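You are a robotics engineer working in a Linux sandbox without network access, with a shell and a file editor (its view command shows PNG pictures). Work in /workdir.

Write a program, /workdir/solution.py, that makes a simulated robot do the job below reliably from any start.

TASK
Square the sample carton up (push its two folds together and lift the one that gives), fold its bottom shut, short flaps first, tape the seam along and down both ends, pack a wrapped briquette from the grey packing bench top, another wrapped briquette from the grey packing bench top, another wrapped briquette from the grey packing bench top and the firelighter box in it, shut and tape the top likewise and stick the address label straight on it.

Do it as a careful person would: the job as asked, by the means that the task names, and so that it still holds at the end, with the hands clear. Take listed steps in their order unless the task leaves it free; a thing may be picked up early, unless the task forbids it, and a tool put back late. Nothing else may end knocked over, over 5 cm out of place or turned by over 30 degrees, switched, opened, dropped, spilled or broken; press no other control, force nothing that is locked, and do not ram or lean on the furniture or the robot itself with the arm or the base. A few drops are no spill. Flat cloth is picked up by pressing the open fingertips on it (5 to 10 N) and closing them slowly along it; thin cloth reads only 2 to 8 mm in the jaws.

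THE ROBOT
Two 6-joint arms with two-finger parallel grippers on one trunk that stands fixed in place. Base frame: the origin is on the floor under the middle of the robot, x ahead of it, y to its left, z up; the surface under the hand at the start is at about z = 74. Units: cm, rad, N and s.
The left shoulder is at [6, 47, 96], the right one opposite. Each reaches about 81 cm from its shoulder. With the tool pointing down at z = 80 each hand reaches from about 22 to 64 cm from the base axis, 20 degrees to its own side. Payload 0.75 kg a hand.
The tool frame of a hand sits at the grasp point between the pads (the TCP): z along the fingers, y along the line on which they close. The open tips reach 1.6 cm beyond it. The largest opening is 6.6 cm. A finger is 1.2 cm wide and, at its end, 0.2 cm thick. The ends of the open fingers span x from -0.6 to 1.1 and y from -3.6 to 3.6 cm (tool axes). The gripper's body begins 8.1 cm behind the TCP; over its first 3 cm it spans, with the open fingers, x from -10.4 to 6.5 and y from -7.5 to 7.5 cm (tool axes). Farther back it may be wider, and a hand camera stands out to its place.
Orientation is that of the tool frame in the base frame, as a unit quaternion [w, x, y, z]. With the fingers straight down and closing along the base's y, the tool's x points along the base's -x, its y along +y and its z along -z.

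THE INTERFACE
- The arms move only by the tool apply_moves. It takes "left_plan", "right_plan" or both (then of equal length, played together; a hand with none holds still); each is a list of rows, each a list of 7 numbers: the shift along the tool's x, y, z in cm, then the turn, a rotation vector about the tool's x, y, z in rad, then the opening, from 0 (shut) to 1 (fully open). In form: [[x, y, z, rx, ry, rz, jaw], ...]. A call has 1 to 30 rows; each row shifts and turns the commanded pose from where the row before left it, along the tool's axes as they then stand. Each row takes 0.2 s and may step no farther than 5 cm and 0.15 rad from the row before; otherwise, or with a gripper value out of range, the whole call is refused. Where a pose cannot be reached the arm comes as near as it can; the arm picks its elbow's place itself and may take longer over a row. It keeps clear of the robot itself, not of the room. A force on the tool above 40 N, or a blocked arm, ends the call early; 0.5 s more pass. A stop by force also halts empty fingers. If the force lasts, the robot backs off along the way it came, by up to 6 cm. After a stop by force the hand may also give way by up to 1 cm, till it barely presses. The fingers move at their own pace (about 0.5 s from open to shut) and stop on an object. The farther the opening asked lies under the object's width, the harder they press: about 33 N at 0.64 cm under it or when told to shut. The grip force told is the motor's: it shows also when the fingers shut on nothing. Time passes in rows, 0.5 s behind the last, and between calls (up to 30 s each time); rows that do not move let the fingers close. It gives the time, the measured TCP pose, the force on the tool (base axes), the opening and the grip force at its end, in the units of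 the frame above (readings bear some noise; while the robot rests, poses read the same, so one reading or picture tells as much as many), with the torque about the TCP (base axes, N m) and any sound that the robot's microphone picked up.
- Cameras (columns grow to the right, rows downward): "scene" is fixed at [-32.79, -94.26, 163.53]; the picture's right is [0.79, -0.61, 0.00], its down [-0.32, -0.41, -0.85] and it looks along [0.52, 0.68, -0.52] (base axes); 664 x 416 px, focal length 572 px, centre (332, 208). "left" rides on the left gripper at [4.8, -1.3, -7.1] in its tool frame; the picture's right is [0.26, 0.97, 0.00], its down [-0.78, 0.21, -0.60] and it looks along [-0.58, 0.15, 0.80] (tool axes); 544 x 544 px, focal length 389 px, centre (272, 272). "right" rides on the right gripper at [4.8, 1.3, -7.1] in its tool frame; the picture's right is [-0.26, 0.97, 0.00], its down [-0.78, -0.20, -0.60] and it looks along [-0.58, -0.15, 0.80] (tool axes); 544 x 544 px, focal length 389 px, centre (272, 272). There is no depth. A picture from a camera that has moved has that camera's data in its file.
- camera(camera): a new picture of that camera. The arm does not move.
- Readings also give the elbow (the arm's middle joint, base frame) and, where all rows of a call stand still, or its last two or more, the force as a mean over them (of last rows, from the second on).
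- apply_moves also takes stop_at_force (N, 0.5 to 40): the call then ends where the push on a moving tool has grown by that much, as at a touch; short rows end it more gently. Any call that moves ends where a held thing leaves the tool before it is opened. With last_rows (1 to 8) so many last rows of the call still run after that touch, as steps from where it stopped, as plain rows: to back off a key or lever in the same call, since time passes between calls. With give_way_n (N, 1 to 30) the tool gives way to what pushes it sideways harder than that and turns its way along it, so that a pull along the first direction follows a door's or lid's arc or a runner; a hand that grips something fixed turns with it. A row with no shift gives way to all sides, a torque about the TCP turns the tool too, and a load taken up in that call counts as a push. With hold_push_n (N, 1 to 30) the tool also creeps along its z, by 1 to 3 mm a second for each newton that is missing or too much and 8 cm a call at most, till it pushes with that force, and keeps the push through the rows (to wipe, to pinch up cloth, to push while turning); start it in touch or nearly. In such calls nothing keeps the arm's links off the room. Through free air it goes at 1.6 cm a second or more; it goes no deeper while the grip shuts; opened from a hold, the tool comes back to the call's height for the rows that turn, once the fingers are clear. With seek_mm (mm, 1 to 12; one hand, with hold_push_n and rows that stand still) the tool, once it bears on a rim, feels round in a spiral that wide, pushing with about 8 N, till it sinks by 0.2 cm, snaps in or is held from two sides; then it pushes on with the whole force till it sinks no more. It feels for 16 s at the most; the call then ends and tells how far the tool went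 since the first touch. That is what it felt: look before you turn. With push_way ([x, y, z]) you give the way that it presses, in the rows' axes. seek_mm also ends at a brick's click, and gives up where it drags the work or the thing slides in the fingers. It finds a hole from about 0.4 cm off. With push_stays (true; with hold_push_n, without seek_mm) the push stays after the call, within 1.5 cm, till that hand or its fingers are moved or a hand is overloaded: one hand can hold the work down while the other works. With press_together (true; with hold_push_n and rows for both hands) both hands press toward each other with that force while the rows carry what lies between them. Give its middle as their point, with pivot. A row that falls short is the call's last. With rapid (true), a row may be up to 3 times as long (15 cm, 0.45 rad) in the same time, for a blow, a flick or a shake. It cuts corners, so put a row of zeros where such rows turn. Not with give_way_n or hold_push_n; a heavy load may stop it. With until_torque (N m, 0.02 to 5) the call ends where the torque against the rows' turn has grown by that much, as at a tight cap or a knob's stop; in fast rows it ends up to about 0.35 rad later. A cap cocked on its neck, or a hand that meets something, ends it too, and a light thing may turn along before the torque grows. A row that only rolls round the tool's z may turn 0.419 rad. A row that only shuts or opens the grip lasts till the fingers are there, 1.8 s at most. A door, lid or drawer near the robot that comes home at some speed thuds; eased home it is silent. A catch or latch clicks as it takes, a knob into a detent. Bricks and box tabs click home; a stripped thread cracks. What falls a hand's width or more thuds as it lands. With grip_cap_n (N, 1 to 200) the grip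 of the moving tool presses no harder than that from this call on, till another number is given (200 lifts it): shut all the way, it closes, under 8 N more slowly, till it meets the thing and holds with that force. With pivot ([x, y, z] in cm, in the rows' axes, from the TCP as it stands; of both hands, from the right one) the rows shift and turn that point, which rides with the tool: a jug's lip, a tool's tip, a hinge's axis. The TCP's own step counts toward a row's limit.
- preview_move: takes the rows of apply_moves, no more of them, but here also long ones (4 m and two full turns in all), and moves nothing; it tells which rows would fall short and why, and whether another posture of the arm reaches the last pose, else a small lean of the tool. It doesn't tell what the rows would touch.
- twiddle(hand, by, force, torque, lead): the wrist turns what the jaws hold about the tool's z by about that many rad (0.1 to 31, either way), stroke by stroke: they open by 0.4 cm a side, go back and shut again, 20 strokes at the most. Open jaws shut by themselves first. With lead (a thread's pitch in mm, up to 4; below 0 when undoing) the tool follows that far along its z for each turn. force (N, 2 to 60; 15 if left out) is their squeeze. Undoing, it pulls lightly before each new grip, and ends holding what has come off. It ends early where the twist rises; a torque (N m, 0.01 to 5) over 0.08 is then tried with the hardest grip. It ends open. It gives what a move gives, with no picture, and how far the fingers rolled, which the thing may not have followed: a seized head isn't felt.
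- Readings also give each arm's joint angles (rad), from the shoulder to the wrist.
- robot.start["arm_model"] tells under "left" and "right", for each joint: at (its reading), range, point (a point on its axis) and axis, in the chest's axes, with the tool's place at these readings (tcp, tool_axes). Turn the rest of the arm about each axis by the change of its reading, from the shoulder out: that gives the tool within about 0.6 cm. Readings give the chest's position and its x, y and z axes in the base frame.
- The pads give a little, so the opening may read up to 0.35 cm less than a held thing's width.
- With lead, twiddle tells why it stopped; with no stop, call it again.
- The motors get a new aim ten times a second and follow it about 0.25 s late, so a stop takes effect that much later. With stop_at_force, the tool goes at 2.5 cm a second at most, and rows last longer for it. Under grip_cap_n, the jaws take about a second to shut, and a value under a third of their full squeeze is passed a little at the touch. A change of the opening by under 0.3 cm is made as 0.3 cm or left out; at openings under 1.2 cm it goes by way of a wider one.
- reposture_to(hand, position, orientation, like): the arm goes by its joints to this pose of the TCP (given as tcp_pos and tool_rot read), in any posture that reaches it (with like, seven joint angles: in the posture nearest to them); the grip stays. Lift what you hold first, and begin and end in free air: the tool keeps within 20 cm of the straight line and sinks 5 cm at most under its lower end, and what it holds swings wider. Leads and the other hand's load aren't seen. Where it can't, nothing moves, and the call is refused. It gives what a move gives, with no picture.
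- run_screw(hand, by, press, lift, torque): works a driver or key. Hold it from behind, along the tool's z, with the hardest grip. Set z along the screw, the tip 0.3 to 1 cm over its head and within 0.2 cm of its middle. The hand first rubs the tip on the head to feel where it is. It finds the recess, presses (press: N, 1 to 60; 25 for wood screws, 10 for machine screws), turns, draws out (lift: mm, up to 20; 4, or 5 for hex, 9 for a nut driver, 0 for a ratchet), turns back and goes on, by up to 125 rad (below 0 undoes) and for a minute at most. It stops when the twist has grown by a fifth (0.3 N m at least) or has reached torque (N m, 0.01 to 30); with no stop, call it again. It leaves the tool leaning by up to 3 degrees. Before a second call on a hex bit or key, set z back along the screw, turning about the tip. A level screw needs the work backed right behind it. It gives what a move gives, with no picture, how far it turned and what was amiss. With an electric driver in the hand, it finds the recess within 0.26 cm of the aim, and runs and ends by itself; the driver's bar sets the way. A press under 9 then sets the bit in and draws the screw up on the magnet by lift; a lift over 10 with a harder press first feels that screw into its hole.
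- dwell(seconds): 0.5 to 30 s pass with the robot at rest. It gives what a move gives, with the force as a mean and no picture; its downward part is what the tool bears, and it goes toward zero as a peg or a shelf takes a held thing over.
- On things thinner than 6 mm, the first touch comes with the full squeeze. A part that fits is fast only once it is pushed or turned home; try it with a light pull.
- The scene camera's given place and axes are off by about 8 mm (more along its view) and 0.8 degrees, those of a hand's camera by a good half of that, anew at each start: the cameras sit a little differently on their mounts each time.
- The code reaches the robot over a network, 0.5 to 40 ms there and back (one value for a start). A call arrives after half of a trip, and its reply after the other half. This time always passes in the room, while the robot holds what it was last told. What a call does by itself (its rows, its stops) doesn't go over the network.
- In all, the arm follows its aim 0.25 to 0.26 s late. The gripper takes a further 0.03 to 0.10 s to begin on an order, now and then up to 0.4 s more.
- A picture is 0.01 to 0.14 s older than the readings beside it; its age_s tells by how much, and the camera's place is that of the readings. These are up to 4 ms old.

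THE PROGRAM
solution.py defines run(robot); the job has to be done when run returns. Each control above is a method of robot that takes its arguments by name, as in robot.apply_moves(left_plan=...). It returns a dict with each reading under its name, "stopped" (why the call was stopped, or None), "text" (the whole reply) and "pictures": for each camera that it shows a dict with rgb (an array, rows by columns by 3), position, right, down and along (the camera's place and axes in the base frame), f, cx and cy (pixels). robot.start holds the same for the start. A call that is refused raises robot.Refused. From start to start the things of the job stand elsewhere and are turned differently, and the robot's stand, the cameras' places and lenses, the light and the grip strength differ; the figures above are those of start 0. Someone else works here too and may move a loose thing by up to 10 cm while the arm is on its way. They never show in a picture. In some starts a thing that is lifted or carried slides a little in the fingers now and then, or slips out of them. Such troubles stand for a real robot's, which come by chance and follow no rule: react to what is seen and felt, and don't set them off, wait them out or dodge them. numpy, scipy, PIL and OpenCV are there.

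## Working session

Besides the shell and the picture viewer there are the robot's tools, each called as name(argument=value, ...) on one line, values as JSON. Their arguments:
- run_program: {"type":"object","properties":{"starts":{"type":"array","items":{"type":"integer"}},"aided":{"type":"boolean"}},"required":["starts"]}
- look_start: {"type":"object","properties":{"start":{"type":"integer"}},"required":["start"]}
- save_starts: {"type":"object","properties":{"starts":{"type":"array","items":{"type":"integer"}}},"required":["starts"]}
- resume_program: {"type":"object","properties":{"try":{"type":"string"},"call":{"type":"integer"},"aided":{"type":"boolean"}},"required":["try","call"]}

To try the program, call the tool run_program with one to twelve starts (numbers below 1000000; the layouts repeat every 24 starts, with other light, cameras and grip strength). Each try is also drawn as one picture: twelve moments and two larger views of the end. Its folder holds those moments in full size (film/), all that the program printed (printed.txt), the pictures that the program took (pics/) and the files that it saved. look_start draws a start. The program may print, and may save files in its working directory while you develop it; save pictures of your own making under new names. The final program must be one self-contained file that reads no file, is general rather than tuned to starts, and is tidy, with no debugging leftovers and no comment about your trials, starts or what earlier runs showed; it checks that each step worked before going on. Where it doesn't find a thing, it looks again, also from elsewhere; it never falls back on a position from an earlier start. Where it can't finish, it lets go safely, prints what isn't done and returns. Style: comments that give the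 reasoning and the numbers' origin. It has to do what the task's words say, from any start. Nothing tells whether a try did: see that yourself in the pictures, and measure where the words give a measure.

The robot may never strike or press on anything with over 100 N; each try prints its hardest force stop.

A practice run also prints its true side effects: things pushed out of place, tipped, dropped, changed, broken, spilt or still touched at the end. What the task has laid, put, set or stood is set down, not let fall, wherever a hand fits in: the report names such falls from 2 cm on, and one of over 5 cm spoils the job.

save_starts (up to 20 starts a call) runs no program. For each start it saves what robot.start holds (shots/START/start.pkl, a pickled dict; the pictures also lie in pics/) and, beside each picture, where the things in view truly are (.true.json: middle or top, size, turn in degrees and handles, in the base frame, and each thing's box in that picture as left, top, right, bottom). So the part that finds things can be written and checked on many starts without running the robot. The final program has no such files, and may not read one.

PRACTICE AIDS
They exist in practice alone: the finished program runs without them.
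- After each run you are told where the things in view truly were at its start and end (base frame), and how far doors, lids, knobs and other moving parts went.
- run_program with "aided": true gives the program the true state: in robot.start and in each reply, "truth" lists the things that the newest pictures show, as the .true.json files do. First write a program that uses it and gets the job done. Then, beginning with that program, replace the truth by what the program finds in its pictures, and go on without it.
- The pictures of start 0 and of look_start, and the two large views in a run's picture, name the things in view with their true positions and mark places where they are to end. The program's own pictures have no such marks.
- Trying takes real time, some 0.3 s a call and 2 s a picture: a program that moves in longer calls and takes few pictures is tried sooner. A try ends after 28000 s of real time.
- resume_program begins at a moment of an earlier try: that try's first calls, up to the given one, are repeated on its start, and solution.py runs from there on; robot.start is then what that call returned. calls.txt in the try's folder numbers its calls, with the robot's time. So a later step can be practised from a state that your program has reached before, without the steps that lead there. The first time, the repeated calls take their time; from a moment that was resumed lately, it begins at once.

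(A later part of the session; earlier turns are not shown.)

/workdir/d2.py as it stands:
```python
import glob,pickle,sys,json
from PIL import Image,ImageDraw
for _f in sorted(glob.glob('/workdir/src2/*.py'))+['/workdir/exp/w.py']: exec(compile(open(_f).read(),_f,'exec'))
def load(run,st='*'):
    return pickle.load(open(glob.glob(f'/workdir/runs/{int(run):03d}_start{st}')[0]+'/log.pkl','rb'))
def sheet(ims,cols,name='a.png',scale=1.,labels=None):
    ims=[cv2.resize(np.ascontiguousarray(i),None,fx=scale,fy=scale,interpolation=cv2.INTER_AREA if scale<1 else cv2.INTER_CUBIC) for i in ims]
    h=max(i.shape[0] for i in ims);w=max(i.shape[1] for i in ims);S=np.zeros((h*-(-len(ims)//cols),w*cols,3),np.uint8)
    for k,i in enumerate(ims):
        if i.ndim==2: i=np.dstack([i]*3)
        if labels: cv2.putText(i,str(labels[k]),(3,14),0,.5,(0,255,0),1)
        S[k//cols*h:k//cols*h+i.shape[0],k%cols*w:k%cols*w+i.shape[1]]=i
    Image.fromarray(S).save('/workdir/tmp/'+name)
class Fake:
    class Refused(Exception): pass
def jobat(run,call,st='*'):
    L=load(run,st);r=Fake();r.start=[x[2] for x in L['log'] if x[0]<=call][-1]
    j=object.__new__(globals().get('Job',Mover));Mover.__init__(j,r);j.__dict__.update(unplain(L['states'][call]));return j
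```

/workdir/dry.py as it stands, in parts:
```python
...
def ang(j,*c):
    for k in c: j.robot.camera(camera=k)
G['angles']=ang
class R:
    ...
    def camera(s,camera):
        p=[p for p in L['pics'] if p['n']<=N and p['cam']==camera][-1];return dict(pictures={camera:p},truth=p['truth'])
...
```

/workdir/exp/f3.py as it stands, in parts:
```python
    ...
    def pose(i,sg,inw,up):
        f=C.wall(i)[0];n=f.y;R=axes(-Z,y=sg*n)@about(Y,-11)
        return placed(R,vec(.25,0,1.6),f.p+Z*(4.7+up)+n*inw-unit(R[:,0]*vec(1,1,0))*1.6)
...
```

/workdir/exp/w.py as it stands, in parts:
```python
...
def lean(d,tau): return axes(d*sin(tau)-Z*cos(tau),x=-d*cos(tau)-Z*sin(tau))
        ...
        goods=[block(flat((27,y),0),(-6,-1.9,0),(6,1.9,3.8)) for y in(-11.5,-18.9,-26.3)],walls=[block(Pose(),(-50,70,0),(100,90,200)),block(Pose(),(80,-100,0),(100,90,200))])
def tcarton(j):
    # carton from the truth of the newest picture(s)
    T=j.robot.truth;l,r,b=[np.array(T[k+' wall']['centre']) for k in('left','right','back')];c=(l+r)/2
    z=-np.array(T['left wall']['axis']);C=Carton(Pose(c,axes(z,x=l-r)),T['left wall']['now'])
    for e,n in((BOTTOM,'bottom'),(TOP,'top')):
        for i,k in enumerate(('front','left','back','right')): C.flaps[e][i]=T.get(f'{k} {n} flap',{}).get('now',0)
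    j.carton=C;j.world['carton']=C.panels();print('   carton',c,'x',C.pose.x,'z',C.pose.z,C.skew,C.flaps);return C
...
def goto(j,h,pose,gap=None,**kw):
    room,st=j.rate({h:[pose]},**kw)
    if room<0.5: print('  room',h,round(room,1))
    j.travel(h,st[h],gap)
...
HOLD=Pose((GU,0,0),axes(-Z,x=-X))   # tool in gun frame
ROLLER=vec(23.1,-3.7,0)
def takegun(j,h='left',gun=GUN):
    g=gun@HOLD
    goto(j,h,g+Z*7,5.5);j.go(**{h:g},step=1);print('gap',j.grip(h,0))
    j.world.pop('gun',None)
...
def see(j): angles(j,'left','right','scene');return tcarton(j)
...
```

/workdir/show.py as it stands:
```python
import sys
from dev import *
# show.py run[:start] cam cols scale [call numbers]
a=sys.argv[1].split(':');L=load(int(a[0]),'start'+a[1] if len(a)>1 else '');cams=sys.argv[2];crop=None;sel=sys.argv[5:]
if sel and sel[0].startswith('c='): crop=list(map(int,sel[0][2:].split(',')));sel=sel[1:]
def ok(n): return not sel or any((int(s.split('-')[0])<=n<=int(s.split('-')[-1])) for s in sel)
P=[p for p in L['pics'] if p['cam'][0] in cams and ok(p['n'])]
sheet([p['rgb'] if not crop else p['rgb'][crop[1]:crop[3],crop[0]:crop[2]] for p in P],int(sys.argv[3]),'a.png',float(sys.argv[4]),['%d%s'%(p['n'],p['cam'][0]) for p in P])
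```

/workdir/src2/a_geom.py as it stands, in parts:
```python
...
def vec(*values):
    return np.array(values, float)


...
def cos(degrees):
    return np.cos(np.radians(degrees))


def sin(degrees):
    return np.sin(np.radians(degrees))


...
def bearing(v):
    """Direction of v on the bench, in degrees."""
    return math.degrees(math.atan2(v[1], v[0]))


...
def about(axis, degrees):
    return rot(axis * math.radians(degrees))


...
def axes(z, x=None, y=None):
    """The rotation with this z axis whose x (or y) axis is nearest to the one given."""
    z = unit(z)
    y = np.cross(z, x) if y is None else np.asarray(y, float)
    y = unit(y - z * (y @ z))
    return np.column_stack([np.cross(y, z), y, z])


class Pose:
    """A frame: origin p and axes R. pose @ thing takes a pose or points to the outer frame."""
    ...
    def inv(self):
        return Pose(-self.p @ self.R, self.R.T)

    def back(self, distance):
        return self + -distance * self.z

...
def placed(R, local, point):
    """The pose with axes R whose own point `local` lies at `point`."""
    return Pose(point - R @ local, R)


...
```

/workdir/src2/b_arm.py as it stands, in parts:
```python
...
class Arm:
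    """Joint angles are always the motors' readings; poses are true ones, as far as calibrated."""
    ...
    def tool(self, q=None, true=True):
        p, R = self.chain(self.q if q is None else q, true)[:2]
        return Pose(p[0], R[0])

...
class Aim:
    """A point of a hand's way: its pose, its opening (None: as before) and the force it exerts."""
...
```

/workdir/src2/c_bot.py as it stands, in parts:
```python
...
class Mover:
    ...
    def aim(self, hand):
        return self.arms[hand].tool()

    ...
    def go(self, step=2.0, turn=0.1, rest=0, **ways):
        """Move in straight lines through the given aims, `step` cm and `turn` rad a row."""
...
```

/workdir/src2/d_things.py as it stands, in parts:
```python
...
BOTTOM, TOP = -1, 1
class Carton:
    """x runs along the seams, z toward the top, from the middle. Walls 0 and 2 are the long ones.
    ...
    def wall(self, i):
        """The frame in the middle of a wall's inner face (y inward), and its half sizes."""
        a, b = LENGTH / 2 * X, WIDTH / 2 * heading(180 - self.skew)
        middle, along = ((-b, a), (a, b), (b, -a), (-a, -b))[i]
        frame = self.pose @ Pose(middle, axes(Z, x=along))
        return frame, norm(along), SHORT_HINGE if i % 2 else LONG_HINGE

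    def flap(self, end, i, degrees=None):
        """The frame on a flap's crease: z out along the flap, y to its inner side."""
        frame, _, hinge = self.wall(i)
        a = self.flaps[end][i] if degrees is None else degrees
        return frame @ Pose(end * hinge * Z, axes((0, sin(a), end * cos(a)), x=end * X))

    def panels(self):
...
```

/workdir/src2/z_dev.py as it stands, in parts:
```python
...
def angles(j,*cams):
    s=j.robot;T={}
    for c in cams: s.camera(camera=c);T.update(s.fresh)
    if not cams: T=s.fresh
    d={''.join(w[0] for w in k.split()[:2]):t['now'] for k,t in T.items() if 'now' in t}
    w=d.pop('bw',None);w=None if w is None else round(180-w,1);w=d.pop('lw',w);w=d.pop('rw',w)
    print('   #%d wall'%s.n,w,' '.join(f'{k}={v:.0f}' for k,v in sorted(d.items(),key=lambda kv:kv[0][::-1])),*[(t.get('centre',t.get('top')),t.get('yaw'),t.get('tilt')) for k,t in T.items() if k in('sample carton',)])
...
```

resume_program(try="runs/030_start18", call=144, aided=true)

```text
start 18: the program ran to its end; ended at 419 s after 47 calls; force stops 0; side effects: none; picture: runs/031_start18/film.png
truly, at the start (base frame, cm): wrapped briquette middle [27.0, -18.9, 75.9], turned 2.0 degrees; sample carton inside top [30.0, 21.5, 81.8], turned -90.0 degrees; wrapped briquette middle [27.0, -26.3, 75.9], turned 4.0 degrees; wrapped briquette middle [27.0, -11.5, 75.9], turned 0.0 degrees; firelighter box middle [46.0, -27.4, 75.5], turned 174.0 degrees; address label middle [44.5, -14.5, 81.5], turned -90.0 degrees; sample carton left wall middle [34.5, 25.0, 74.8], turned to 2.0 degrees (shut 90.0, open 0.0); sample carton left top flap middle [43.0, 25.0, 74.8], turned to 0.0 degrees (shut 90.0, open 0.0); sample carton front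 top flap middle [43.4, 21.5, 74.2], turned to 0.0 degrees (shut 90.0, open 0.0); sample carton back wall middle [34.5, 6.5, 75.1], turned to 178.0 degrees (shut 90.0, open 0.0); sample carton back top flap middle [43.4, 6.5, 75.1], turned to 0.0 degrees (shut 90.0, open 0.0); sample carton left bottom flap middle [26.0, 25.0, 74.8], turned to 0.0 degrees (shut 90.0, open 0.0); sample carton front bottom flap middle [25.6, 21.5, 74.2], turned to 0.0 degrees (shut 90.0, open 0.0); sample carton right wall middle [34.5, 3.0, 74.4], turned to 2.0 degrees (shut 90.0, open 0.0); sample carton back bottom flap middle [25.6, 6.5, 75.1], turned to 0.0 degrees (shut 90.0, open 0.0); label feeder middle [47.1, -14.5, 77.7], turned -90.0 degrees
truly, at the end (base frame, cm): sample carton middle [28.2, 6.1, 86.6], turned -88.0 degrees; wrapped briquette middle [27.0, -18.9, 75.9], turned 2.0 degrees; wrapped briquette middle [27.0, -26.3, 75.9], turned 4.0 degrees; wrapped briquette middle [27.0, -11.5, 75.9], turned 0.0 degrees; firelighter box middle [46.0, -27.4, 75.5], turned 174.0 degrees; address label middle [44.5, -14.5, 81.5], turned -90.0 degrees; sample carton front bottom flap middle [31.2, 6.1, 94.0], turned to 53.1 degrees (shut 90.0, open 0.0); sample carton back bottom flap middle [40.5, 6.4, 94.0], turned to 53.3 degrees (shut 90.0, open 0.0); sample carton right bottom flap middle [36.1, -1.1, 91.5], turned to 87.3 degrees (shut 90.0, open 0.0); sample carton left bottom flap middle [35.7, 13.6, 91.2], turned to 91.2 degrees (shut 90.0, open 0.0); sample carton back wall middle [43.5, 6.5, 86.6], turned to 90.0 degrees (shut 90.0, open 0.0); sample carton right wall middle [36.2, -4.9, 86.6], turned to 90.0 degrees (shut 90.0, open 0.0); sample carton front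 top flap middle [28.2, 6.1, 77.8], turned to 0.7 degrees (shut 90.0, open 0.0); sample carton back top flap middle [43.5, 6.5, 77.8], turned to 1.1 degrees (shut 90.0, open 0.0); sample carton right top flap middle [36.2, -4.9, 78.2], turned to -0.0 degrees (shut 90.0, open 0.0); label feeder middle [47.1, -14.5, 77.7], turned -90.0 degrees
truly, parts that move: sample carton left wall turns from 90 (shut) to 0 (open) degrees: 2 at the start, 2 to 89 on the way, 89 at the end; sample carton left top flap turns from 90 (shut) to 0 (open) degrees: 0 at the start, 0 to 0 on the way, -0 at the end; sample carton front top flap turns from 90 (shut) to 0 (open) degrees: 0 at the start, 0 to 2.6 on the way, 0.7 at the end; sample carton back wall turns from 90 (shut) to 0 (open) degrees: 178 at the start, 87.6 to 178 on the way, 90 at the end; sample carton back top flap turns from 90 (shut) to 0 (open) degrees: 0 at the start, -0.4 to 1.1 on the way, 1.1 at the end; sample carton left bottom flap turns from 90 (shut) to 0 (open) degrees: 0 at the start, 0 to 99.7 on the way, 91.2 at the end; sample carton front bottom flap turns from 90 (shut) to 0 (open) degrees: 0 at the start, -1.4 to 90.3 on the way, 53.1 at the end; sample carton right wall turns from 90 (shut) to 0 (open) degrees: 2 at the start, 2 to 92.4 on the way, 90 at the end
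6.1  6.4 86.6] x [-0.04  1.    0.  ] z [-0. -0. -1.] 87.4 {-1: array([-1.2, 91.3, -1.2, 82.1]), 1: array([ 1. ,  0. ,  0.5, -0. ])}
#155 l [ 35.   16.5 103.4] d [ 0.  -0.1 -0.4] r0.3 F [ 4. -4.  1.] g 3.92  
#156 l [ 57.3   4.1 126.1] d [2.1 6.2 5.5] r21.8 F [-2.  2.  1.] g 0.0  {'left hand out of reach, approached as far as the arm can': "row 25 (row 25: the arm can't take that pose from this posture; short by 0.5 cm and 0.035 rad)"}
#157 l [46.8  7.3 97.5] d [ 2.1 -1.1  6.2] r22.0 F [0. 0. 0.] g 0.0  
#158 reposture left [ 0.01 -0.14  0.    0.12  0.05  0.27  0.26]
#159 r [25.4  5.5 97.5] d [-0.1  0.   0. ] r0.3 F [-2. -4. -2.] g 0.0  
#160 l [42.4  7.1 98.3] d [ 0.6  0.5 -0.4] r0.8 F [12. -3.  1.] g 0.0  
#160 r [29.8  5.7 98.3] d [-0.7  0.2  0. ] r0.9 F [-8. -4.  1.] g 0.0  
   #163 wall 89.0 bb=14 fb=16 lb=91 rb=83 bt=1 ft=1 rt=-0 ([28.2, 6.4, 86.6], -89.0, 90)
#164 l [41.4  7.1 98. ] d [ 0.8  0.7 -0.3] r0.9 F [12. -3.  3.] g 0.0  
#164 r [30.8  5.7 98. ] d [-1.   0.3  0.1] r0.8 F [-9. -3.  3.] g 0.0  
   #167 wall 89.8 bb=23 fb=25 lb=91 rb=83 bt=0 ft=1 rt=-0 ([28.1, 6.4, 86.6], -89.0, 90)
#168 l [40.1  7.  97.2] d [1.6 1.  0.2] r2.1 F [14. -3.  6.] g 0.0  
#168 r [32.1  5.8 97.2] d [-2.4  0.9  0.2] r2.3 F [-11.  -3.   5.] g 0.0  
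   #171 wall 90.0 bb=28 fb=27 lb=91 rb=84 bt=0 ft=1 rt=-0 ([28.1, 6.4, 86.6], -89.0, 90)
#172 l [38.4  8.  95.3] d [ 0.7  0.3 -0.1] r1.3 F [ 9. -4.  4.] g 0.0  
#172 r [33.8  4.8 95.3] d [-2.   0.8  0.1] r1.8 F [-5.  4.  6.] g 0.0  
   #175 wall 92.4 bb=66 fb=62 lb=91 rb=89 bt=-0 ft=2 rt=-0 ([27.8, 6.1, 86.6], -89.0, 90)
#176 l [37.8  7.9 93.6] d [0.7 0.4 0. ] r1.1 F [ 5. -3.  6.] g 0.0  
#176 r [34.4  4.9 93.6] d [-1.9  0.8 -0.1] r1.8 F [-3.  3.  7.] g 0.0  
   #179 wall 92.4 bb=83 fb=84 lb=91 rb=90 ft=3 rt=-0 ([27.8, 6.1, 86.6], -89.0, 90)
#180 l [37.8  7.9 93.6] d [ 0.5  0.5 -0.5] r0.8 F [ 4. -2.  6.] g 0.0  
#180 r [34.4  4.9 93.6] d [-1.9  0.6 -0.6] r1.8 F [-2.  4.  8.] g 0.0  
   #184 wall 92.4 bb=90 fb=90 lb=91 rb=90 ft=3 rt=-0 ([27.8, 6.0, 86.6], -89.0, 90)
#185 l [42.4  7.1 98.3] d [-0.   0.1  0.1] r0.4 F [-5.  4. -1.] g 0.0  
#185 r [29.8  5.7 98.3] d [-0.  -0.1 -0.5] r0.7 F [ 2.  5. -0.] g 0.0  
   #188 wall 90.0 bb=53 fb=53 lb=91 rb=87 bt=1 ft=1 rt=-0 ([28.2, 6.1, 86.6], -88.0, 90)
   #191 wall 90.0 bb=53 fb=53 lb=91 rb=87 bt=1 ft=1 rt=-0 ([28.2, 6.1, 86.6], -88.0, 90)
   carton [35.95  6.4  86.6 ] x [-0.02  1.    0.  ] z [-0. -0. -1.] 89.0 {-1: array([53.1, 91.2, 53.3, 87.3]), 1: array([ 0.7,  0. ,  1.1, -0. ])}
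```

```bash
cd /workdir && head -12 runs/031_start18/printed.txt; python3 show.py 31 lrs 3 0.8 149-154 189-191
```

```text
   #147 wall 87.4 bb=-1 fb=-1 lb=92 rb=80 ft=1 rt=-0 ([28.5, 11.5, 86.6], -88.0, 90)
   carton [36.15 11.45 86.6 ] x [-0.03  1.    0.  ] z [-0. -0. -1.] 87.4 {-1: array([-1.2, 91.5, -1.2, 79.6]), 1: array([ 1.,  0.,  0., -0.])}
#148 l [35.   2.1 89.1] d [ 0.  -0.3  0.4] r1.0 F [ 6. -9.  4.] g 3.72  
   #150 wall 87.4 bb=-1 fb=-1 lb=91 rb=136 bt=0 ft=1 rt=-0 ([28.4, 11.5, 86.6], -89.0, 90)
#151 l [35.   1.5 97.4] d [-0.  -0.1  0. ] r0.5 F [ 1. -1.  2.] g 3.92  
   #154 wall 87.4 bb=-1 fb=-1 lb=91 rb=82 ft=1 rt=-0 ([28.4, 6.4, 86.6], -88.0, 90)
   carton [36.1  6.4 86.6] x [-0.04  1.    0.  ] z [-0. -0. -1.] 87.4 {-1: array([-1.2, 91.3, -1.2, 82.1]), 1: array([ 1. ,  0. ,  0.5, -0. ])}
#155 l [ 35.   16.5 103.4] d [ 0.  -0.1 -0.4] r0.3 F [ 4. -4.  1.] g 3.92  
#156 l [ 57.3   4.1 126.1] d [2.1 6.2 5.5] r21.8 F [-2.  2.  1.] g 0.0  {'left hand out of reach, approached as far as the arm can': "row 25 (row 25: the arm can't take that pose from this posture; short by 0.5 cm and 0.035 rad)"}
#157 l [46.8  7.3 97.5] d [ 2.1 -1.1  6.2] r22.0 F [0. 0. 0.] g 0.0  
#158 reposture left [ 0.01 -0.14  0.    0.12  0.05  0.27  0.26]
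#159 r [25.4  5.5 97.5] d [-0.1  0.   0. ] r0.3 F [-2. -4. -2.] g 0.0  
```

View /workdir/tmp/a.png

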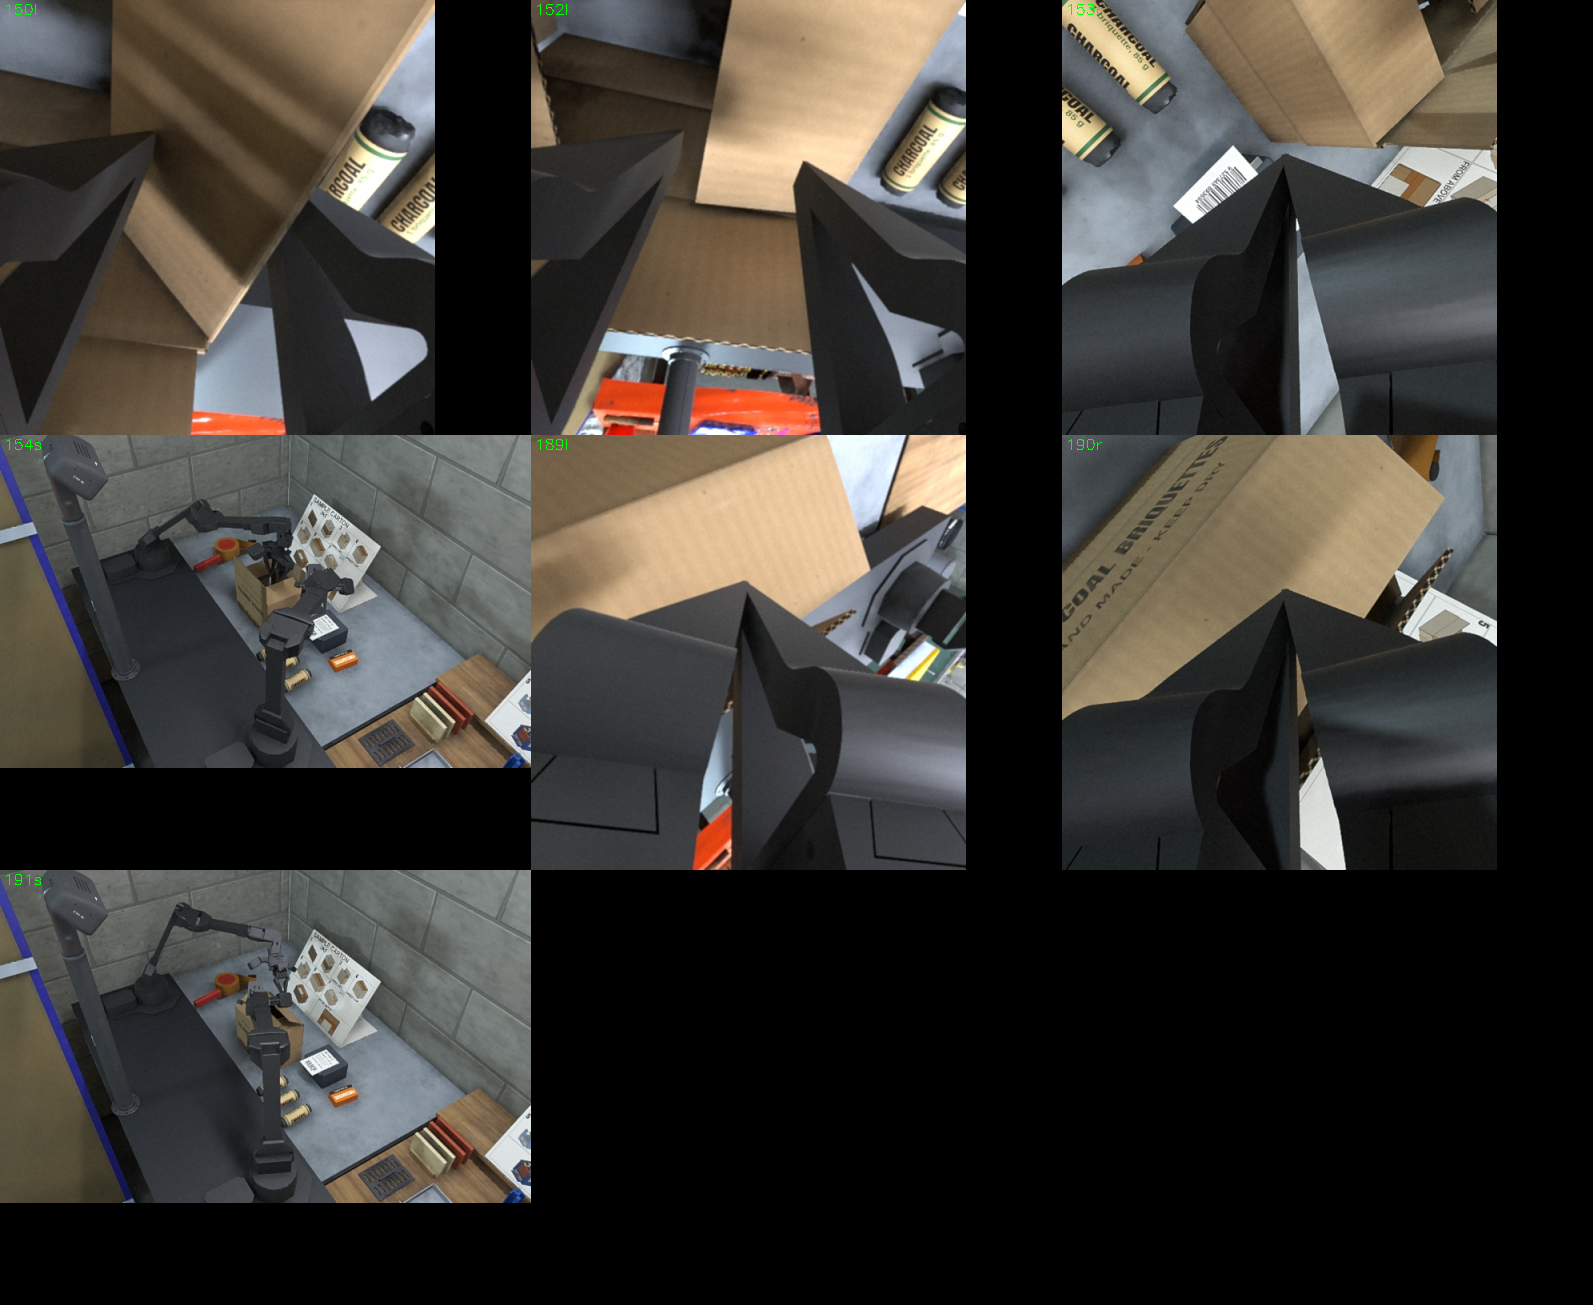

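```bash
cd /workdir && cat >> exp/w.py <<'EOF'
def gunaim(c,tilt,d=Y,F=(0,0,0)):
    z=np.cross(d,Z);R=about(-z,tilt)@axes(z,x=Z);loc=HOLD.inv()@ROLLER
    return Aim(placed(R,loc,np.array(c,float)),0,np.array(F,float),loc)
def gunload():
    S=[(u,0,0,2.3) for u in(-4,-1,2)]+[(13.3+2.6*cos(a),2.4+2.6*sin(a),0,3.6) for a in range(0,360,60)]+[(u,v,w,1.4) for u,v in((23,-3.6),(21,-1.5),(19.5,-3)) for w in(-1.6,1.6)]
    S=vec(*S);S[:,:3]=HOLD.inv()@S[:,:3];return S
EOF
cat > exp/t4.py <<'EOF'
def main(j):
    j.go(left=j.aim('left').back(3)+X*2,right=j.aim('right').back(3)-X*2)
    C=see(j);c=C.pose.p;d=C.pose.x;top=c+Z*5.25
    takegun(j);j.go(left=j.aim('left')+Z*12);j.arms['left'].load=gunload()
    hold=lambda up,g,F=0:Aim(placed(lean(d,30),vec(.8,0,1.6),top-d*7+Z*up),g,-Z*F)
    goto(j,'right',hold(7,6.6).pose,6.6)
    j.go(right=[hold(3.2,6.6),hold(1.8,5.2,8),hold(0,4.6,18)],step=.6);angles(j,'right','scene')
    g=lambda s,up,tilt,F=(0,0,0):gunaim(top+d*s+Z*(1.15+up),tilt,d,F)
    goto(j,'left',g(2,7,40).pose)
    for w in ([g(2,0,40),g(2,0,40,-8*Z)],[g(10,0,40,-8*Z)],[g(11.3,0,45,-8*Z),g(12.1,-.35,50,-5*Z-5*d),g(12.45,-1.15,55,-7*d),g(12.45,-6,55,-7*d)],[g(12.45,-6,30,-7*d)],[g(17,-6,50),g(17,5,40)]):
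        j.go(left=w,step=.7);angles(j,'left','right','scene')
    j.go(right=[hold(0,4.6),hold(7,4.6)],step=1);see(j)
EOF
./go exp/t4.py 31 191 | tail -3
```

```text
    T=j.robot.truth;l,r,b=[np.array(T[k+' wall']['centre']) for k in('left','right','back')];c=(l+r)/2
                                    ~^^^^^^^^^^^
KeyError: 'left wall'
```

resume_program(try="runs/031_start18", call=191, aided=true)

```text
start 18: the program crashed; ended at 420 s after 4 calls; force stops 0; side effects: none; picture: runs/032_start18/film.png
truly, at the start (base frame, cm): wrapped briquette middle [27.0, -18.9, 75.9], turned 2.0 degrees; sample carton inside top [30.0, 21.5, 81.8], turned -90.0 degrees; wrapped briquette middle [27.0, -26.3, 75.9], turned 4.0 degrees; wrapped briquette middle [27.0, -11.5, 75.9], turned 0.0 degrees; firelighter box middle [46.0, -27.4, 75.5], turned 174.0 degrees; address label middle [44.5, -14.5, 81.5], turned -90.0 degrees; sample carton left wall middle [34.5, 25.0, 74.8], turned to 2.0 degrees (shut 90.0, open 0.0); sample carton left top flap middle [43.0, 25.0, 74.8], turned to 0.0 degrees (shut 90.0, open 0.0); sample carton front top flap middle [43.4, 21.5, 74.2], turned to 0.0 degrees (shut 90.0, open 0.0); sample carton back wall middle [34.5, 6.5, 75.1], turned to 178.0 degrees (shut 90.0, open 0.0); sample carton back top flap middle [43.4, 6.5, 75.1], turned to 0.0 degrees (shut 90.0, open 0.0); sample carton left bottom flap middle [26.0, 25.0, 74.8], turned to 0.0 degrees (shut 90.0, open 0.0); sample carton front bottom flap middle [25.6, 21.5, 74.2], turned to 0.0 degrees (shut 90.0, open 0.0); sample carton right wall middle [34.5, 3.0, 74.4], turned to 2.0 degrees (shut 90.0, open 0.0); sample carton back bottom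 flap middle [25.6, 6.5, 75.1], turned to 0.0 degrees (shut 90.0, open 0.0); label feeder middle [47.1, -14.5, 77.7], turned -90.0 degrees
truly, at the end (base frame, cm): sample carton middle [28.2, 6.1, 86.6], turned -88.0 degrees; wrapped briquette middle [27.0, -18.9, 75.9], turned 2.0 degrees; wrapped briquette middle [27.0, -26.3, 75.9], turned 4.0 degrees; wrapped briquette middle [27.0, -11.5, 75.9], turned 0.0 degrees; firelighter box middle [46.0, -27.4, 75.5], turned 174.0 degrees; address label middle [44.5, -14.5, 81.5], turned -90.0 degrees; sample carton front bottom flap middle [31.2, 6.1, 94.0], turned to 53.1 degrees (shut 90.0, open 0.0); sample carton back bottom flap middle [40.5, 6.4, 94.0], turned to 53.3 degrees (shut 90.0, open 0.0); sample carton right bottom flap middle [36.1, -1.1, 91.5], turned to 87.3 degrees (shut 90.0, open 0.0); sample carton left bottom flap middle [35.7, 13.6, 91.2], turned to 91.2 degrees (shut 90.0, open 0.0); sample carton back wall middle [43.5, 6.5, 86.6], turned to 90.0 degrees (shut 90.0, open 0.0); sample carton right wall middle [36.2, -4.9, 86.6], turned to 90.0 degrees (shut 90.0, open 0.0); sample carton front top flap middle [28.2, 6.1, 77.8], turned to 0.7 degrees (shut 90.0, open 0.0); sample carton back top flap middle [43.5, 6.5, 77.8], turned to 1.1 degrees (shut 90.0, open 0.0); sample carton right top flap middle [36.2, -4.9, 78.2], turned to -0.0 degrees (shut 90.0, open 0.0); carton leaflet middle [69.4, 14.0, 87.3], turned -90.0 degrees
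truly, parts that move: sample carton left wall turns from 90 (shut) to 0 (open) degrees: 2 at the start, 2 to 92.4 on the way, 90 at the end; sample carton left top flap turns from 90 (shut) to 0 (open) degrees: 0 at the start, 0 to 0 on the way, -0 at the end; sample carton front top flap turns from 90 (shut) to 0 (open) degrees: 0 at the start, 0 to 2.6 on the way, 0.7 at the end; sample carton back wall turns from 90 (shut) to 0 (open) degrees: 178 at the start, 87.6 to 178 on the way, 90 at the end; sample carton back top flap turns from 90 (shut) to 0 (open) degrees: 0 at the start, -0.5 to 1.1 on the way, 1.1 at the end; sample carton left bottom flap turns from 90 (shut) to 0 (open) degrees: 0 at the start, 0 to 91.5 on the way, 91.2 at the end; sample carton front bottom flap turns from 90 (shut) to 0 (open) degrees: 0 at the start, -1.2 to 90.3 on the way, 53.1 at the end; sample carton right wall turns from 90 (shut) to 0 (open) degrees: 2 at the start, 2 to 92.4 on the way, 90 at the end
#192 l [ 45.1   9.  100.5] d [-0.   0.2  0.2] r0.4 F [-6.  2. -2.] g 0.0  
#192 r [ 27.1   3.8 100.5] d [-0.  -0.  -0.2] r0.4 F [ 1.  4. -1.] g 0.0  
   #195 wall 90.0 bb=53 fb=53 lb=91 rb=87 bt=1 ft=1 rt=-0 ([28.2, 6.1, 86.6], -88.0, 90)
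Traceback (most recent call last):
  File "solution.py", line 628, in run
    main(j)
    ~~~~^^^
  File "solution.py", line 715, in main
    C=see(j);c=C.pose.p;d=C.pose.x;top=c+Z*5.25
  File "solution.py", line 695, in see
    def see(j): angles(j,'left','right','scene');return tcarton(j)
                                                        ~~~~~~~^^^
  File "solution.py", line 645, in tcarton
    T=j.robot.truth;l,r,b=[np.array(T[k+' wall']['centre']) for k in('left','right','back')];c=(l+r)/2
                                    ~^^^^^^^^^^^
KeyError: 'left wall'
```

```bash
cd /workdir && python3 - <<'EOF'
s=open('exp/w.py').read()
i=s.index('def tcarton');k=s.index('CAMP=')
s=s[:i]+'''NAMES=('front','left','back','right')
def truecarton(T,old=None):
    sk=[T[k]['now'] if k!='back wall' else 180-T[k]['now'] for k in('left wall','right wall','back wall') if k in T]
    C=Carton(Pose(),np.mean(sk) if sk else old.skew if old else 90);A=[];B=[];DA=[];DB=[]
    for i,k in enumerate(NAMES):
        f=C.wall(i)[0];w=T.get(k+' wall' if i else 'sample carton')
        if w: A.append(f.p-.15*f.y);B.append(w['centre'])
        if w and i: DA.append(-Z);DB.append(w['axis'])
        for e,n in((BOTTOM,'bottom'),(TOP,'top')):
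            t=T.get(f'{k} {n} flap');C.flaps[e][i]=t['now'] if t else old.flaps[e][i] if old else 0
            if t: g=C.flap(e,i);A+=[g.p-.15*f.y,g.p-.15*f.y+3.8*g.z];B+=[t['pivot'],t['centre']];DA.append(-g.x);DB.append(t['axis'])
    A=np.array(A);B=np.array(B,float)
    R=Rotation.align_vectors(np.vstack([B-B.mean(0),5*np.array(DB)]),np.vstack([A-A.mean(0),5*np.array(DA)]))[0].as_matrix()
    C.pose=Pose(B.mean(0)-R@A.mean(0),R);return C
def tcarton(j):
    C=j.carton=truecarton(j.robot.last,getattr(j,'carton',None));j.world['carton']=C.panels()
    print('   carton',C.pose.p,'x %.1f'%bearing(C.pose.x),'z',C.pose.z,round(C.skew,1),*[C.flaps[e].round() for e in(-1,1)]);return C
'''+s[k:]
open('exp/w.py','w').write(s)
s=open('src2/z_dev.py').read()
s=s.replace("    if not cams: T=s.fresh\n","    if not cams: T=s.fresh\n    s.last=T\n")
open('src2/z_dev.py','w').write(s)
EOF
./go exp/t4.py 31 191 | tail -3
```

```text
    sk=[T[k]['now'] if k!='back wall' else 180-T[k]['now'] for k in('left wall','right wall','back wall') if k in T]
                                                                                                             ^^^^^^
TypeError: argument of type 'function' is not iterable
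```

```bash
cd /workdir && python3 - <<'EOF'
s=open('dry.py').read()
s=s.replace("    for k in c: j.robot.camera(camera=k)\n","    T={}\n    for k in c: j.robot.camera(camera=k);T.update(j.robot.fresh)\n    j.robot.last=T\n")
open('dry.py','w').write(s)
EOF
./go exp/t4.py 31 191 | tail -3
```

```text
gap 0.0
   carton [35.87  6.28 86.64] x 91.6 z [-0. -0. -1.] 90.0 [53. 91. 53. 87.] [ 1.  0.  1. -0.]
dry ok 230
```

resume_program(try="runs/031_start18", call=191, aided=true)

```text
start 18: the program ran to its end; ended at 472 s after 39 calls; force stops 0; side effects: order gun is still touched; picture: runs/033_start18/film.png
truly, at the start (base frame, cm): wrapped briquette middle [27.0, -18.9, 75.9], turned 2.0 degrees; sample carton inside top [30.0, 21.5, 81.8], turned -90.0 degrees; wrapped briquette middle [27.0, -26.3, 75.9], turned 4.0 degrees; wrapped briquette middle [27.0, -11.5, 75.9], turned 0.0 degrees; firelighter box middle [46.0, -27.4, 75.5], turned 174.0 degrees; address label middle [44.5, -14.5, 81.5], turned -90.0 degrees; sample carton left wall middle [34.5, 25.0, 74.8], turned to 2.0 degrees (shut 90.0, open 0.0); sample carton left top flap middle [43.0, 25.0, 74.8], turned to 0.0 degrees (shut 90.0, open 0.0); sample carton front top flap middle [43.4, 21.5, 74.2], turned to 0.0 degrees (shut 90.0, open 0.0); sample carton back wall middle [34.5, 6.5, 75.1], turned to 178.0 degrees (shut 90.0, open 0.0); sample carton back top flap middle [43.4, 6.5, 75.1], turned to 0.0 degrees (shut 90.0, open 0.0); sample carton left bottom flap middle [26.0, 25.0, 74.8], turned to 0.0 degrees (shut 90.0, open 0.0); sample carton front bottom flap middle [25.6, 21.5, 74.2], turned to 0.0 degrees (shut 90.0, open 0.0); sample carton right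 wall middle [34.5, 3.0, 74.4], turned to 2.0 degrees (shut 90.0, open 0.0); sample carton back bottom flap middle [25.6, 6.5, 75.1], turned to 0.0 degrees (shut 90.0, open 0.0); label feeder middle [47.1, -14.5, 77.7], turned -90.0 degrees
truly, at the end (base frame, cm): sample carton middle [28.4, 6.2, 86.6], turned -88.0 degrees; wrapped briquette middle [27.0, -18.9, 75.9], turned 2.0 degrees; sample carton inside top [36.1, 6.5, 91.1], turned -88.0 degrees; wrapped briquette middle [27.0, -26.3, 75.9], turned 4.0 degrees; wrapped briquette middle [27.0, -11.5, 75.9], turned 0.0 degrees; firelighter box middle [46.0, -27.4, 75.5], turned 174.0 degrees; address label middle [44.5, -14.5, 81.5], turned -90.0 degrees; red tape gun middle [37.0, 28.2, 110.8], turned -59.0 degrees; sample carton right bottom flap middle [36.4, -1.0, 91.5], turned to 87.6 degrees (shut 90.0, open 0.0); sample carton back bottom flap middle [40.7, 6.5, 94.0], turned to 53.2 degrees (shut 90.0, open 0.0); sample carton front bottom flap middle [31.5, 6.3, 94.0], turned to 53.3 degrees (shut 90.0, open 0.0); sample carton left bottom flap middle [35.8, 13.8, 91.2], turned to 91.7 degrees (shut 90.0, open 0.0); sample carton back wall middle [43.8, 6.6, 86.6], turned to 90.7 degrees (shut 90.0, open 0.0); sample carton right top flap middle [36.5, -4.8, 78.2], turned to -0.0 degrees (shut 90.0, open 0.0); sample carton left wall middle [35.7, 17.6, 86.6], turned to 89.3 degrees (shut 90.0, open 0.0); sample carton front top flap middle [28.4, 6.2, 77.8], turned to -0.3 degrees (shut 90.0, open 0.0)
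truly, parts that move: sample carton left wall turns from 90 (shut) to 0 (open) degrees: 2 at the start, 2 to 89.7 on the way, 89.3 at the end; sample carton left top flap turns from 90 (shut) to 0 (open) degrees: 0 at the start, 0 to 0 on the way, 0 at the end; sample carton front top flap turns from 90 (shut) to 0 (open) degrees: 0 at the start, -1.4 to 0.7 on the way, -0.3 at the end; sample carton back wall turns from 90 (shut) to 0 (open) degrees: 178 at the start, 90 to 178 on the way, 90.7 at the end; sample carton back top flap turns from 90 (shut) to 0 (open) degrees: 0 at the start, 0 to 3.2 on the way, 3.2 at the end; sample carton left bottom flap turns from 90 (shut) to 0 (open) degrees: 0 at the start, 0 to 91.7 on the way, 91.7 at the end; sample carton front bottom flap turns from 90 (shut) to 0 (open) degrees: 0 at the start, 0 to 90.4 on the way, 53.3 at the end; sample carton right wall turns from 90 (shut) to 0 (open) degrees: 2 at the start, 2 to 90 on the way, 89.3 at the end
#192 l [ 45.1   9.  100.5] d [0.  0.2 0.1] r0.4 F [-6.  2. -2.] g 0.0  
#192 r [ 27.1   3.8 100.5] d [ 0.1  0.  -0.3] r0.3 F [ 1.  4. -1.] g 0.0  
   #195 wall 90.0 bb=53 fb=53 lb=91 rb=87 bt=1 ft=1 rt=-0 ([28.2, 6.1, 86.6], -88.0, 90)
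   carton [35.87  6.28 86.64] x 91.6 z [-0. -0. -1.] 90.0 [53. 91. 53. 87.] [ 1.  0.  1. -0.]
#196 l [47.9 46.1 92.6] d [ 0.1 -0.   0.1] r0.1 F [ 4. -0. -2.] g 5.52  
#197 l [31.9 44.5 83.9] d [ 0.1 -0.2 -0. ] r0.2 F [ 4.  0. -2.] g 5.52  
#198 l [31.9 44.5 76.9] d [-0.1 -0.  -0.2] r0.2 F [1. 0. 2.] g 5.52  
#199 l [31.9 44.5 76.9] d [-0.1  0.  -0.2] r0.3 F [-1.  1.  6.] g 2.16  
gap 2.16
#200 l [31.9 44.5 88.9] d [-0.2 -0.  -0.5] r1.0 F [ 1. -1. -8.] g 2.16  
#201 r [ 36.1  -0.8 100.7] d [ 0.1 -0.1  0.4] r0.4 F [-3. -4. -1.] g 6.6  
#202 r [36.1 -0.8 93.7] d [ 0.2 -0.3 -0.2] r0.3 F [ 0. -1. 23.] g 4.48  
   #204 wall 89.7 bb=90 fb=90 lb=91 rb=91 ft=-1 rt=-0 ([28.5, 6.1, 86.6], -88.0, 90)
#205 l [ 35.6  17.1 116.3] d [ 0.1  0.  -0.7] r2.0 F [-1.  4. -5.] g 2.16  
#206 l [ 35.6  17.1 109.3] d [ 0.1  0.1 -0.4] r0.3 F [0. 1. 7.] g 2.2  
   #209 wall 89.7 bb=90 fb=90 lb=91 rb=91 ft=-1 rt=-0 ([28.5, 6.1, 86.6], -88.0, 90)
#210 l [ 35.3  25.1 109.3] d [-0.2 -0.  -0.6] r0.7 F [-0. -4.  4.] g 2.24  
   #213 wall 89.7 bb=90 fb=90 lb=92 rb=92 ft=-1 rt=-0 ([28.5, 6.1, 86.6], -88.0, 90)
#214 l [ 35.2  31.4 100.4] d [-0.1 -1.2  0.7] r10.1 F [0. 0. 6.] g 2.36  
   #217 wall 89.7 bb=90 fb=90 lb=92 rb=92 ft=-1 rt=-0 ([28.5, 6.1, 86.6], -88.0, 90)
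#218 l [ 35.4  24.6 104.6] d [-0.4 -1.3  0.9] r14.2 F [-1.  3.  6.] g 2.48  
   #221 wall 89.7 bb=90 fb=90 lb=92 rb=92 ft=-1 rt=-0 ([28.5, 6.1, 86.6], -88.0, 90)
#222 l [ 35.1  32.8 110.9] d [ 0.2  0.  -0.9] r2.2 F [ 1.  0. -7.] g 2.24  
#223 l [ 35.2  32.1 114.3] d [ 0.2 -0.  -0.8] r2.0 F [ 0. -0. -6.] g 2.24  
   #226 wall 89.7 bb=90 fb=90 lb=92 rb=92 ft=-1 rt=-0 ([28.5, 6.1, 86.6], -88.0, 90)
#227 r [ 36.1  -0.8 100.7] d [ 0.4 -0.2 -0.3] r0.5 F [ 0.  1. -1.] g 4.56  
   #230 wall 89.3 bb=53 fb=53 lb=92 rb=88 ft=-0 rt=-0 ([28.4, 6.2, 86.6], -88.0, 90)
   carton [36.09  6.39 86.63] x 92.1 z [-0. -0. -1.] 89.3 [53. 92. 53. 88.] [-0.  0.  1. -0.]
```

```bash
cd /workdir && python3 show.py 33 lr 4 0.7 203-240
```

```text
(no output)
```

View /workdir/tmp/a.png

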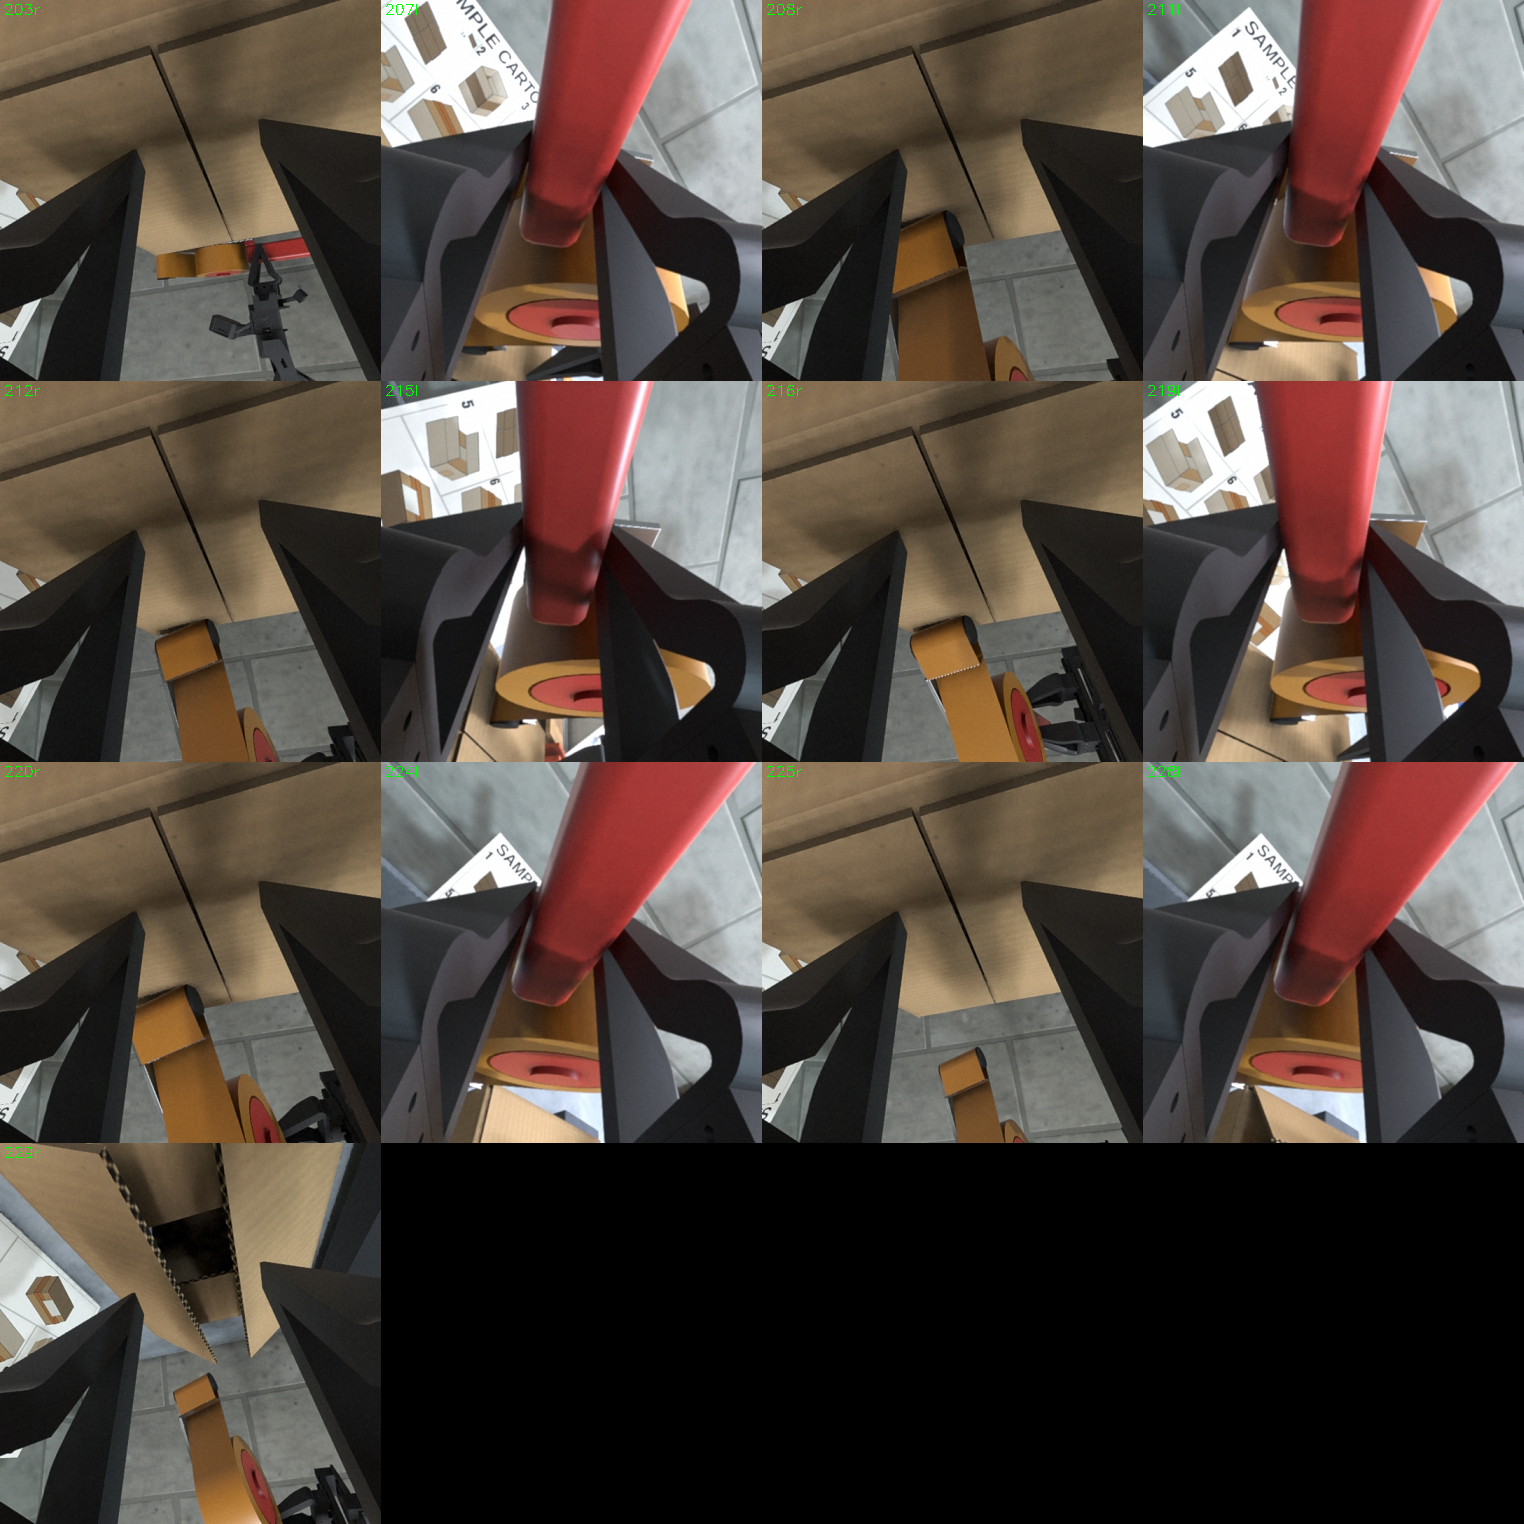

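```bash
cd /workdir && cat > tmp/g.py <<'EOF'
from d2 import *
for run in sys.argv[1:]:
  L=load(run);a=Arm('left');a.offset=np.radians([.12,.1,-.3,.07,.72,2.3]);a.shift=vec(.14,.03,-.18);first=1
  for p in L['pics']:
    for t in p['truth'] or []:
        if 'gun' in t['name']:
            if first: print(t);first=0
            T=a.tool(np.delete(p['read']['left_joint angles'],2)).inv()
            print(run,p['n'],p['read']['t'],T@t['centre'],[T@h for h in t.get('handles',[])],t.get('tilt'),p['read']['left_gripper_force'])
EOF
./py tmp/g.py 33 23 | cut -c1-330
```

```text
{'name': 'red tape gun', 'centre': [35.9, 46.9, 88.6], 'size': [30.7, 12.5, 5.8], 'yaw': 10.0, 'tilt': 2, 'foot_top_z': [85.0, 92.2], 'handles': [[27.0, 43.6, 89.0]]}
33 203 441.2 [-4.45  1.8   0.01] [array([ 4.89,  0.07, -0.28])] 2 28.7
33 204 441.2 [-4.45  1.8   0.01] [array([ 4.89,  0.07, -0.28])] 2 28.7
33 207 450.6 [-4.43  1.97  1.11] [array([ 4.61, -0.03, -1.06])] 100 29.2
33 208 450.6 [-4.43  1.97  1.11] [array([ 4.61, -0.03, -1.06])] 100 29.2
33 209 450.6 [-4.43  1.97  1.11] [array([ 4.61, -0.03, -1.06])] 100 29.2
33 211 453.5 [-4.33  2.11  1.22] [array([ 4.57, -0.22, -1.14])] 101 29.3
33 212 453.5 [-4.33  2.11  1.22] [array([ 4.57, -0.22, -1.14])] 101 29.3
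33 213 453.5 [-4.33  2.11  1.22] [array([ 4.57, -0.22, -1.14])] 101 29.3
33 215 458.1 [-4.1   2.55  1.25] [array([ 4.49, -0.55, -1.17])] 96 29.4
33 216 458.1 [-4.1   2.55  1.25] [array([ 4.49, -0.55, -1.17])] 96 29.4
33 217 458.1 [-4.1   2.55  1.25] [array([ 4.49, -0.55, -1.17])] 96 29.4
33 219 461.1 [-3.84  2.81  1.43] [array([ 4.47, -0.95, -1.27])] 102 29.8
33 220 461.1 [-3.84  2.81  1.43] [array([ 4.47, -0.95, -1.27])] 102 29.8
33 221 461.1 [-3.84  2.81  1.43] [array([ 4.47, -0.95, -1.27])] 102 29.8
33 224 469.2 [-4.58  1.34  1.57] [array([ 4.45,  0.47, -1.36])] 104 29.3
33 225 469.2 [-4.58  1.34  1.57] [array([ 4.45,  0.47, -1.36])] 104 29.3
33 226 469.2 [-4.58  1.34  1.57] [array([ 4.45,  0.47, -1.36])] 104 29.3
33 228 472.4 [-4.58  1.3   1.55] [array([ 4.46,  0.45, -1.37])] 104 29.4
33 229 472.4 [-4.58  1.3   1.55] [array([ 4.46,  0.45, -1.37])] 104 29.4
33 230 472.4 [-4.58  1.3   1.55] [array([ 4.46,  0.45, -1.37])] 104 29.4
{'name': 'red tape gun', 'centre': [35.9, 46.9, 76.9], 'size': [30.7, 12.5, 5.8], 'yaw': 10.0, 'tilt': 0, 'foot_top_z': [74.0, 79.8], 'handles': [[27.0, 43.6, 76.9]]}
23 44 43.3 [ 10.96   1.42 -10.09] [array([ 8.83, -7.48, -7.56])] 0 0.0
23 45 43.3 [ 10.96   1.42 -10.09] [array([ 8.83, -7.48, -7.56])] 0 0.0
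23 46 43.3 [ 10.96   1.42 -10.09] [array([ 8.83, -7.48, -7.56])] 0 0.0
23 52 56.5 [-4.41  1.78  0.39] [array([ 4.84,  0.06, -0.46])] 6 29.5
```

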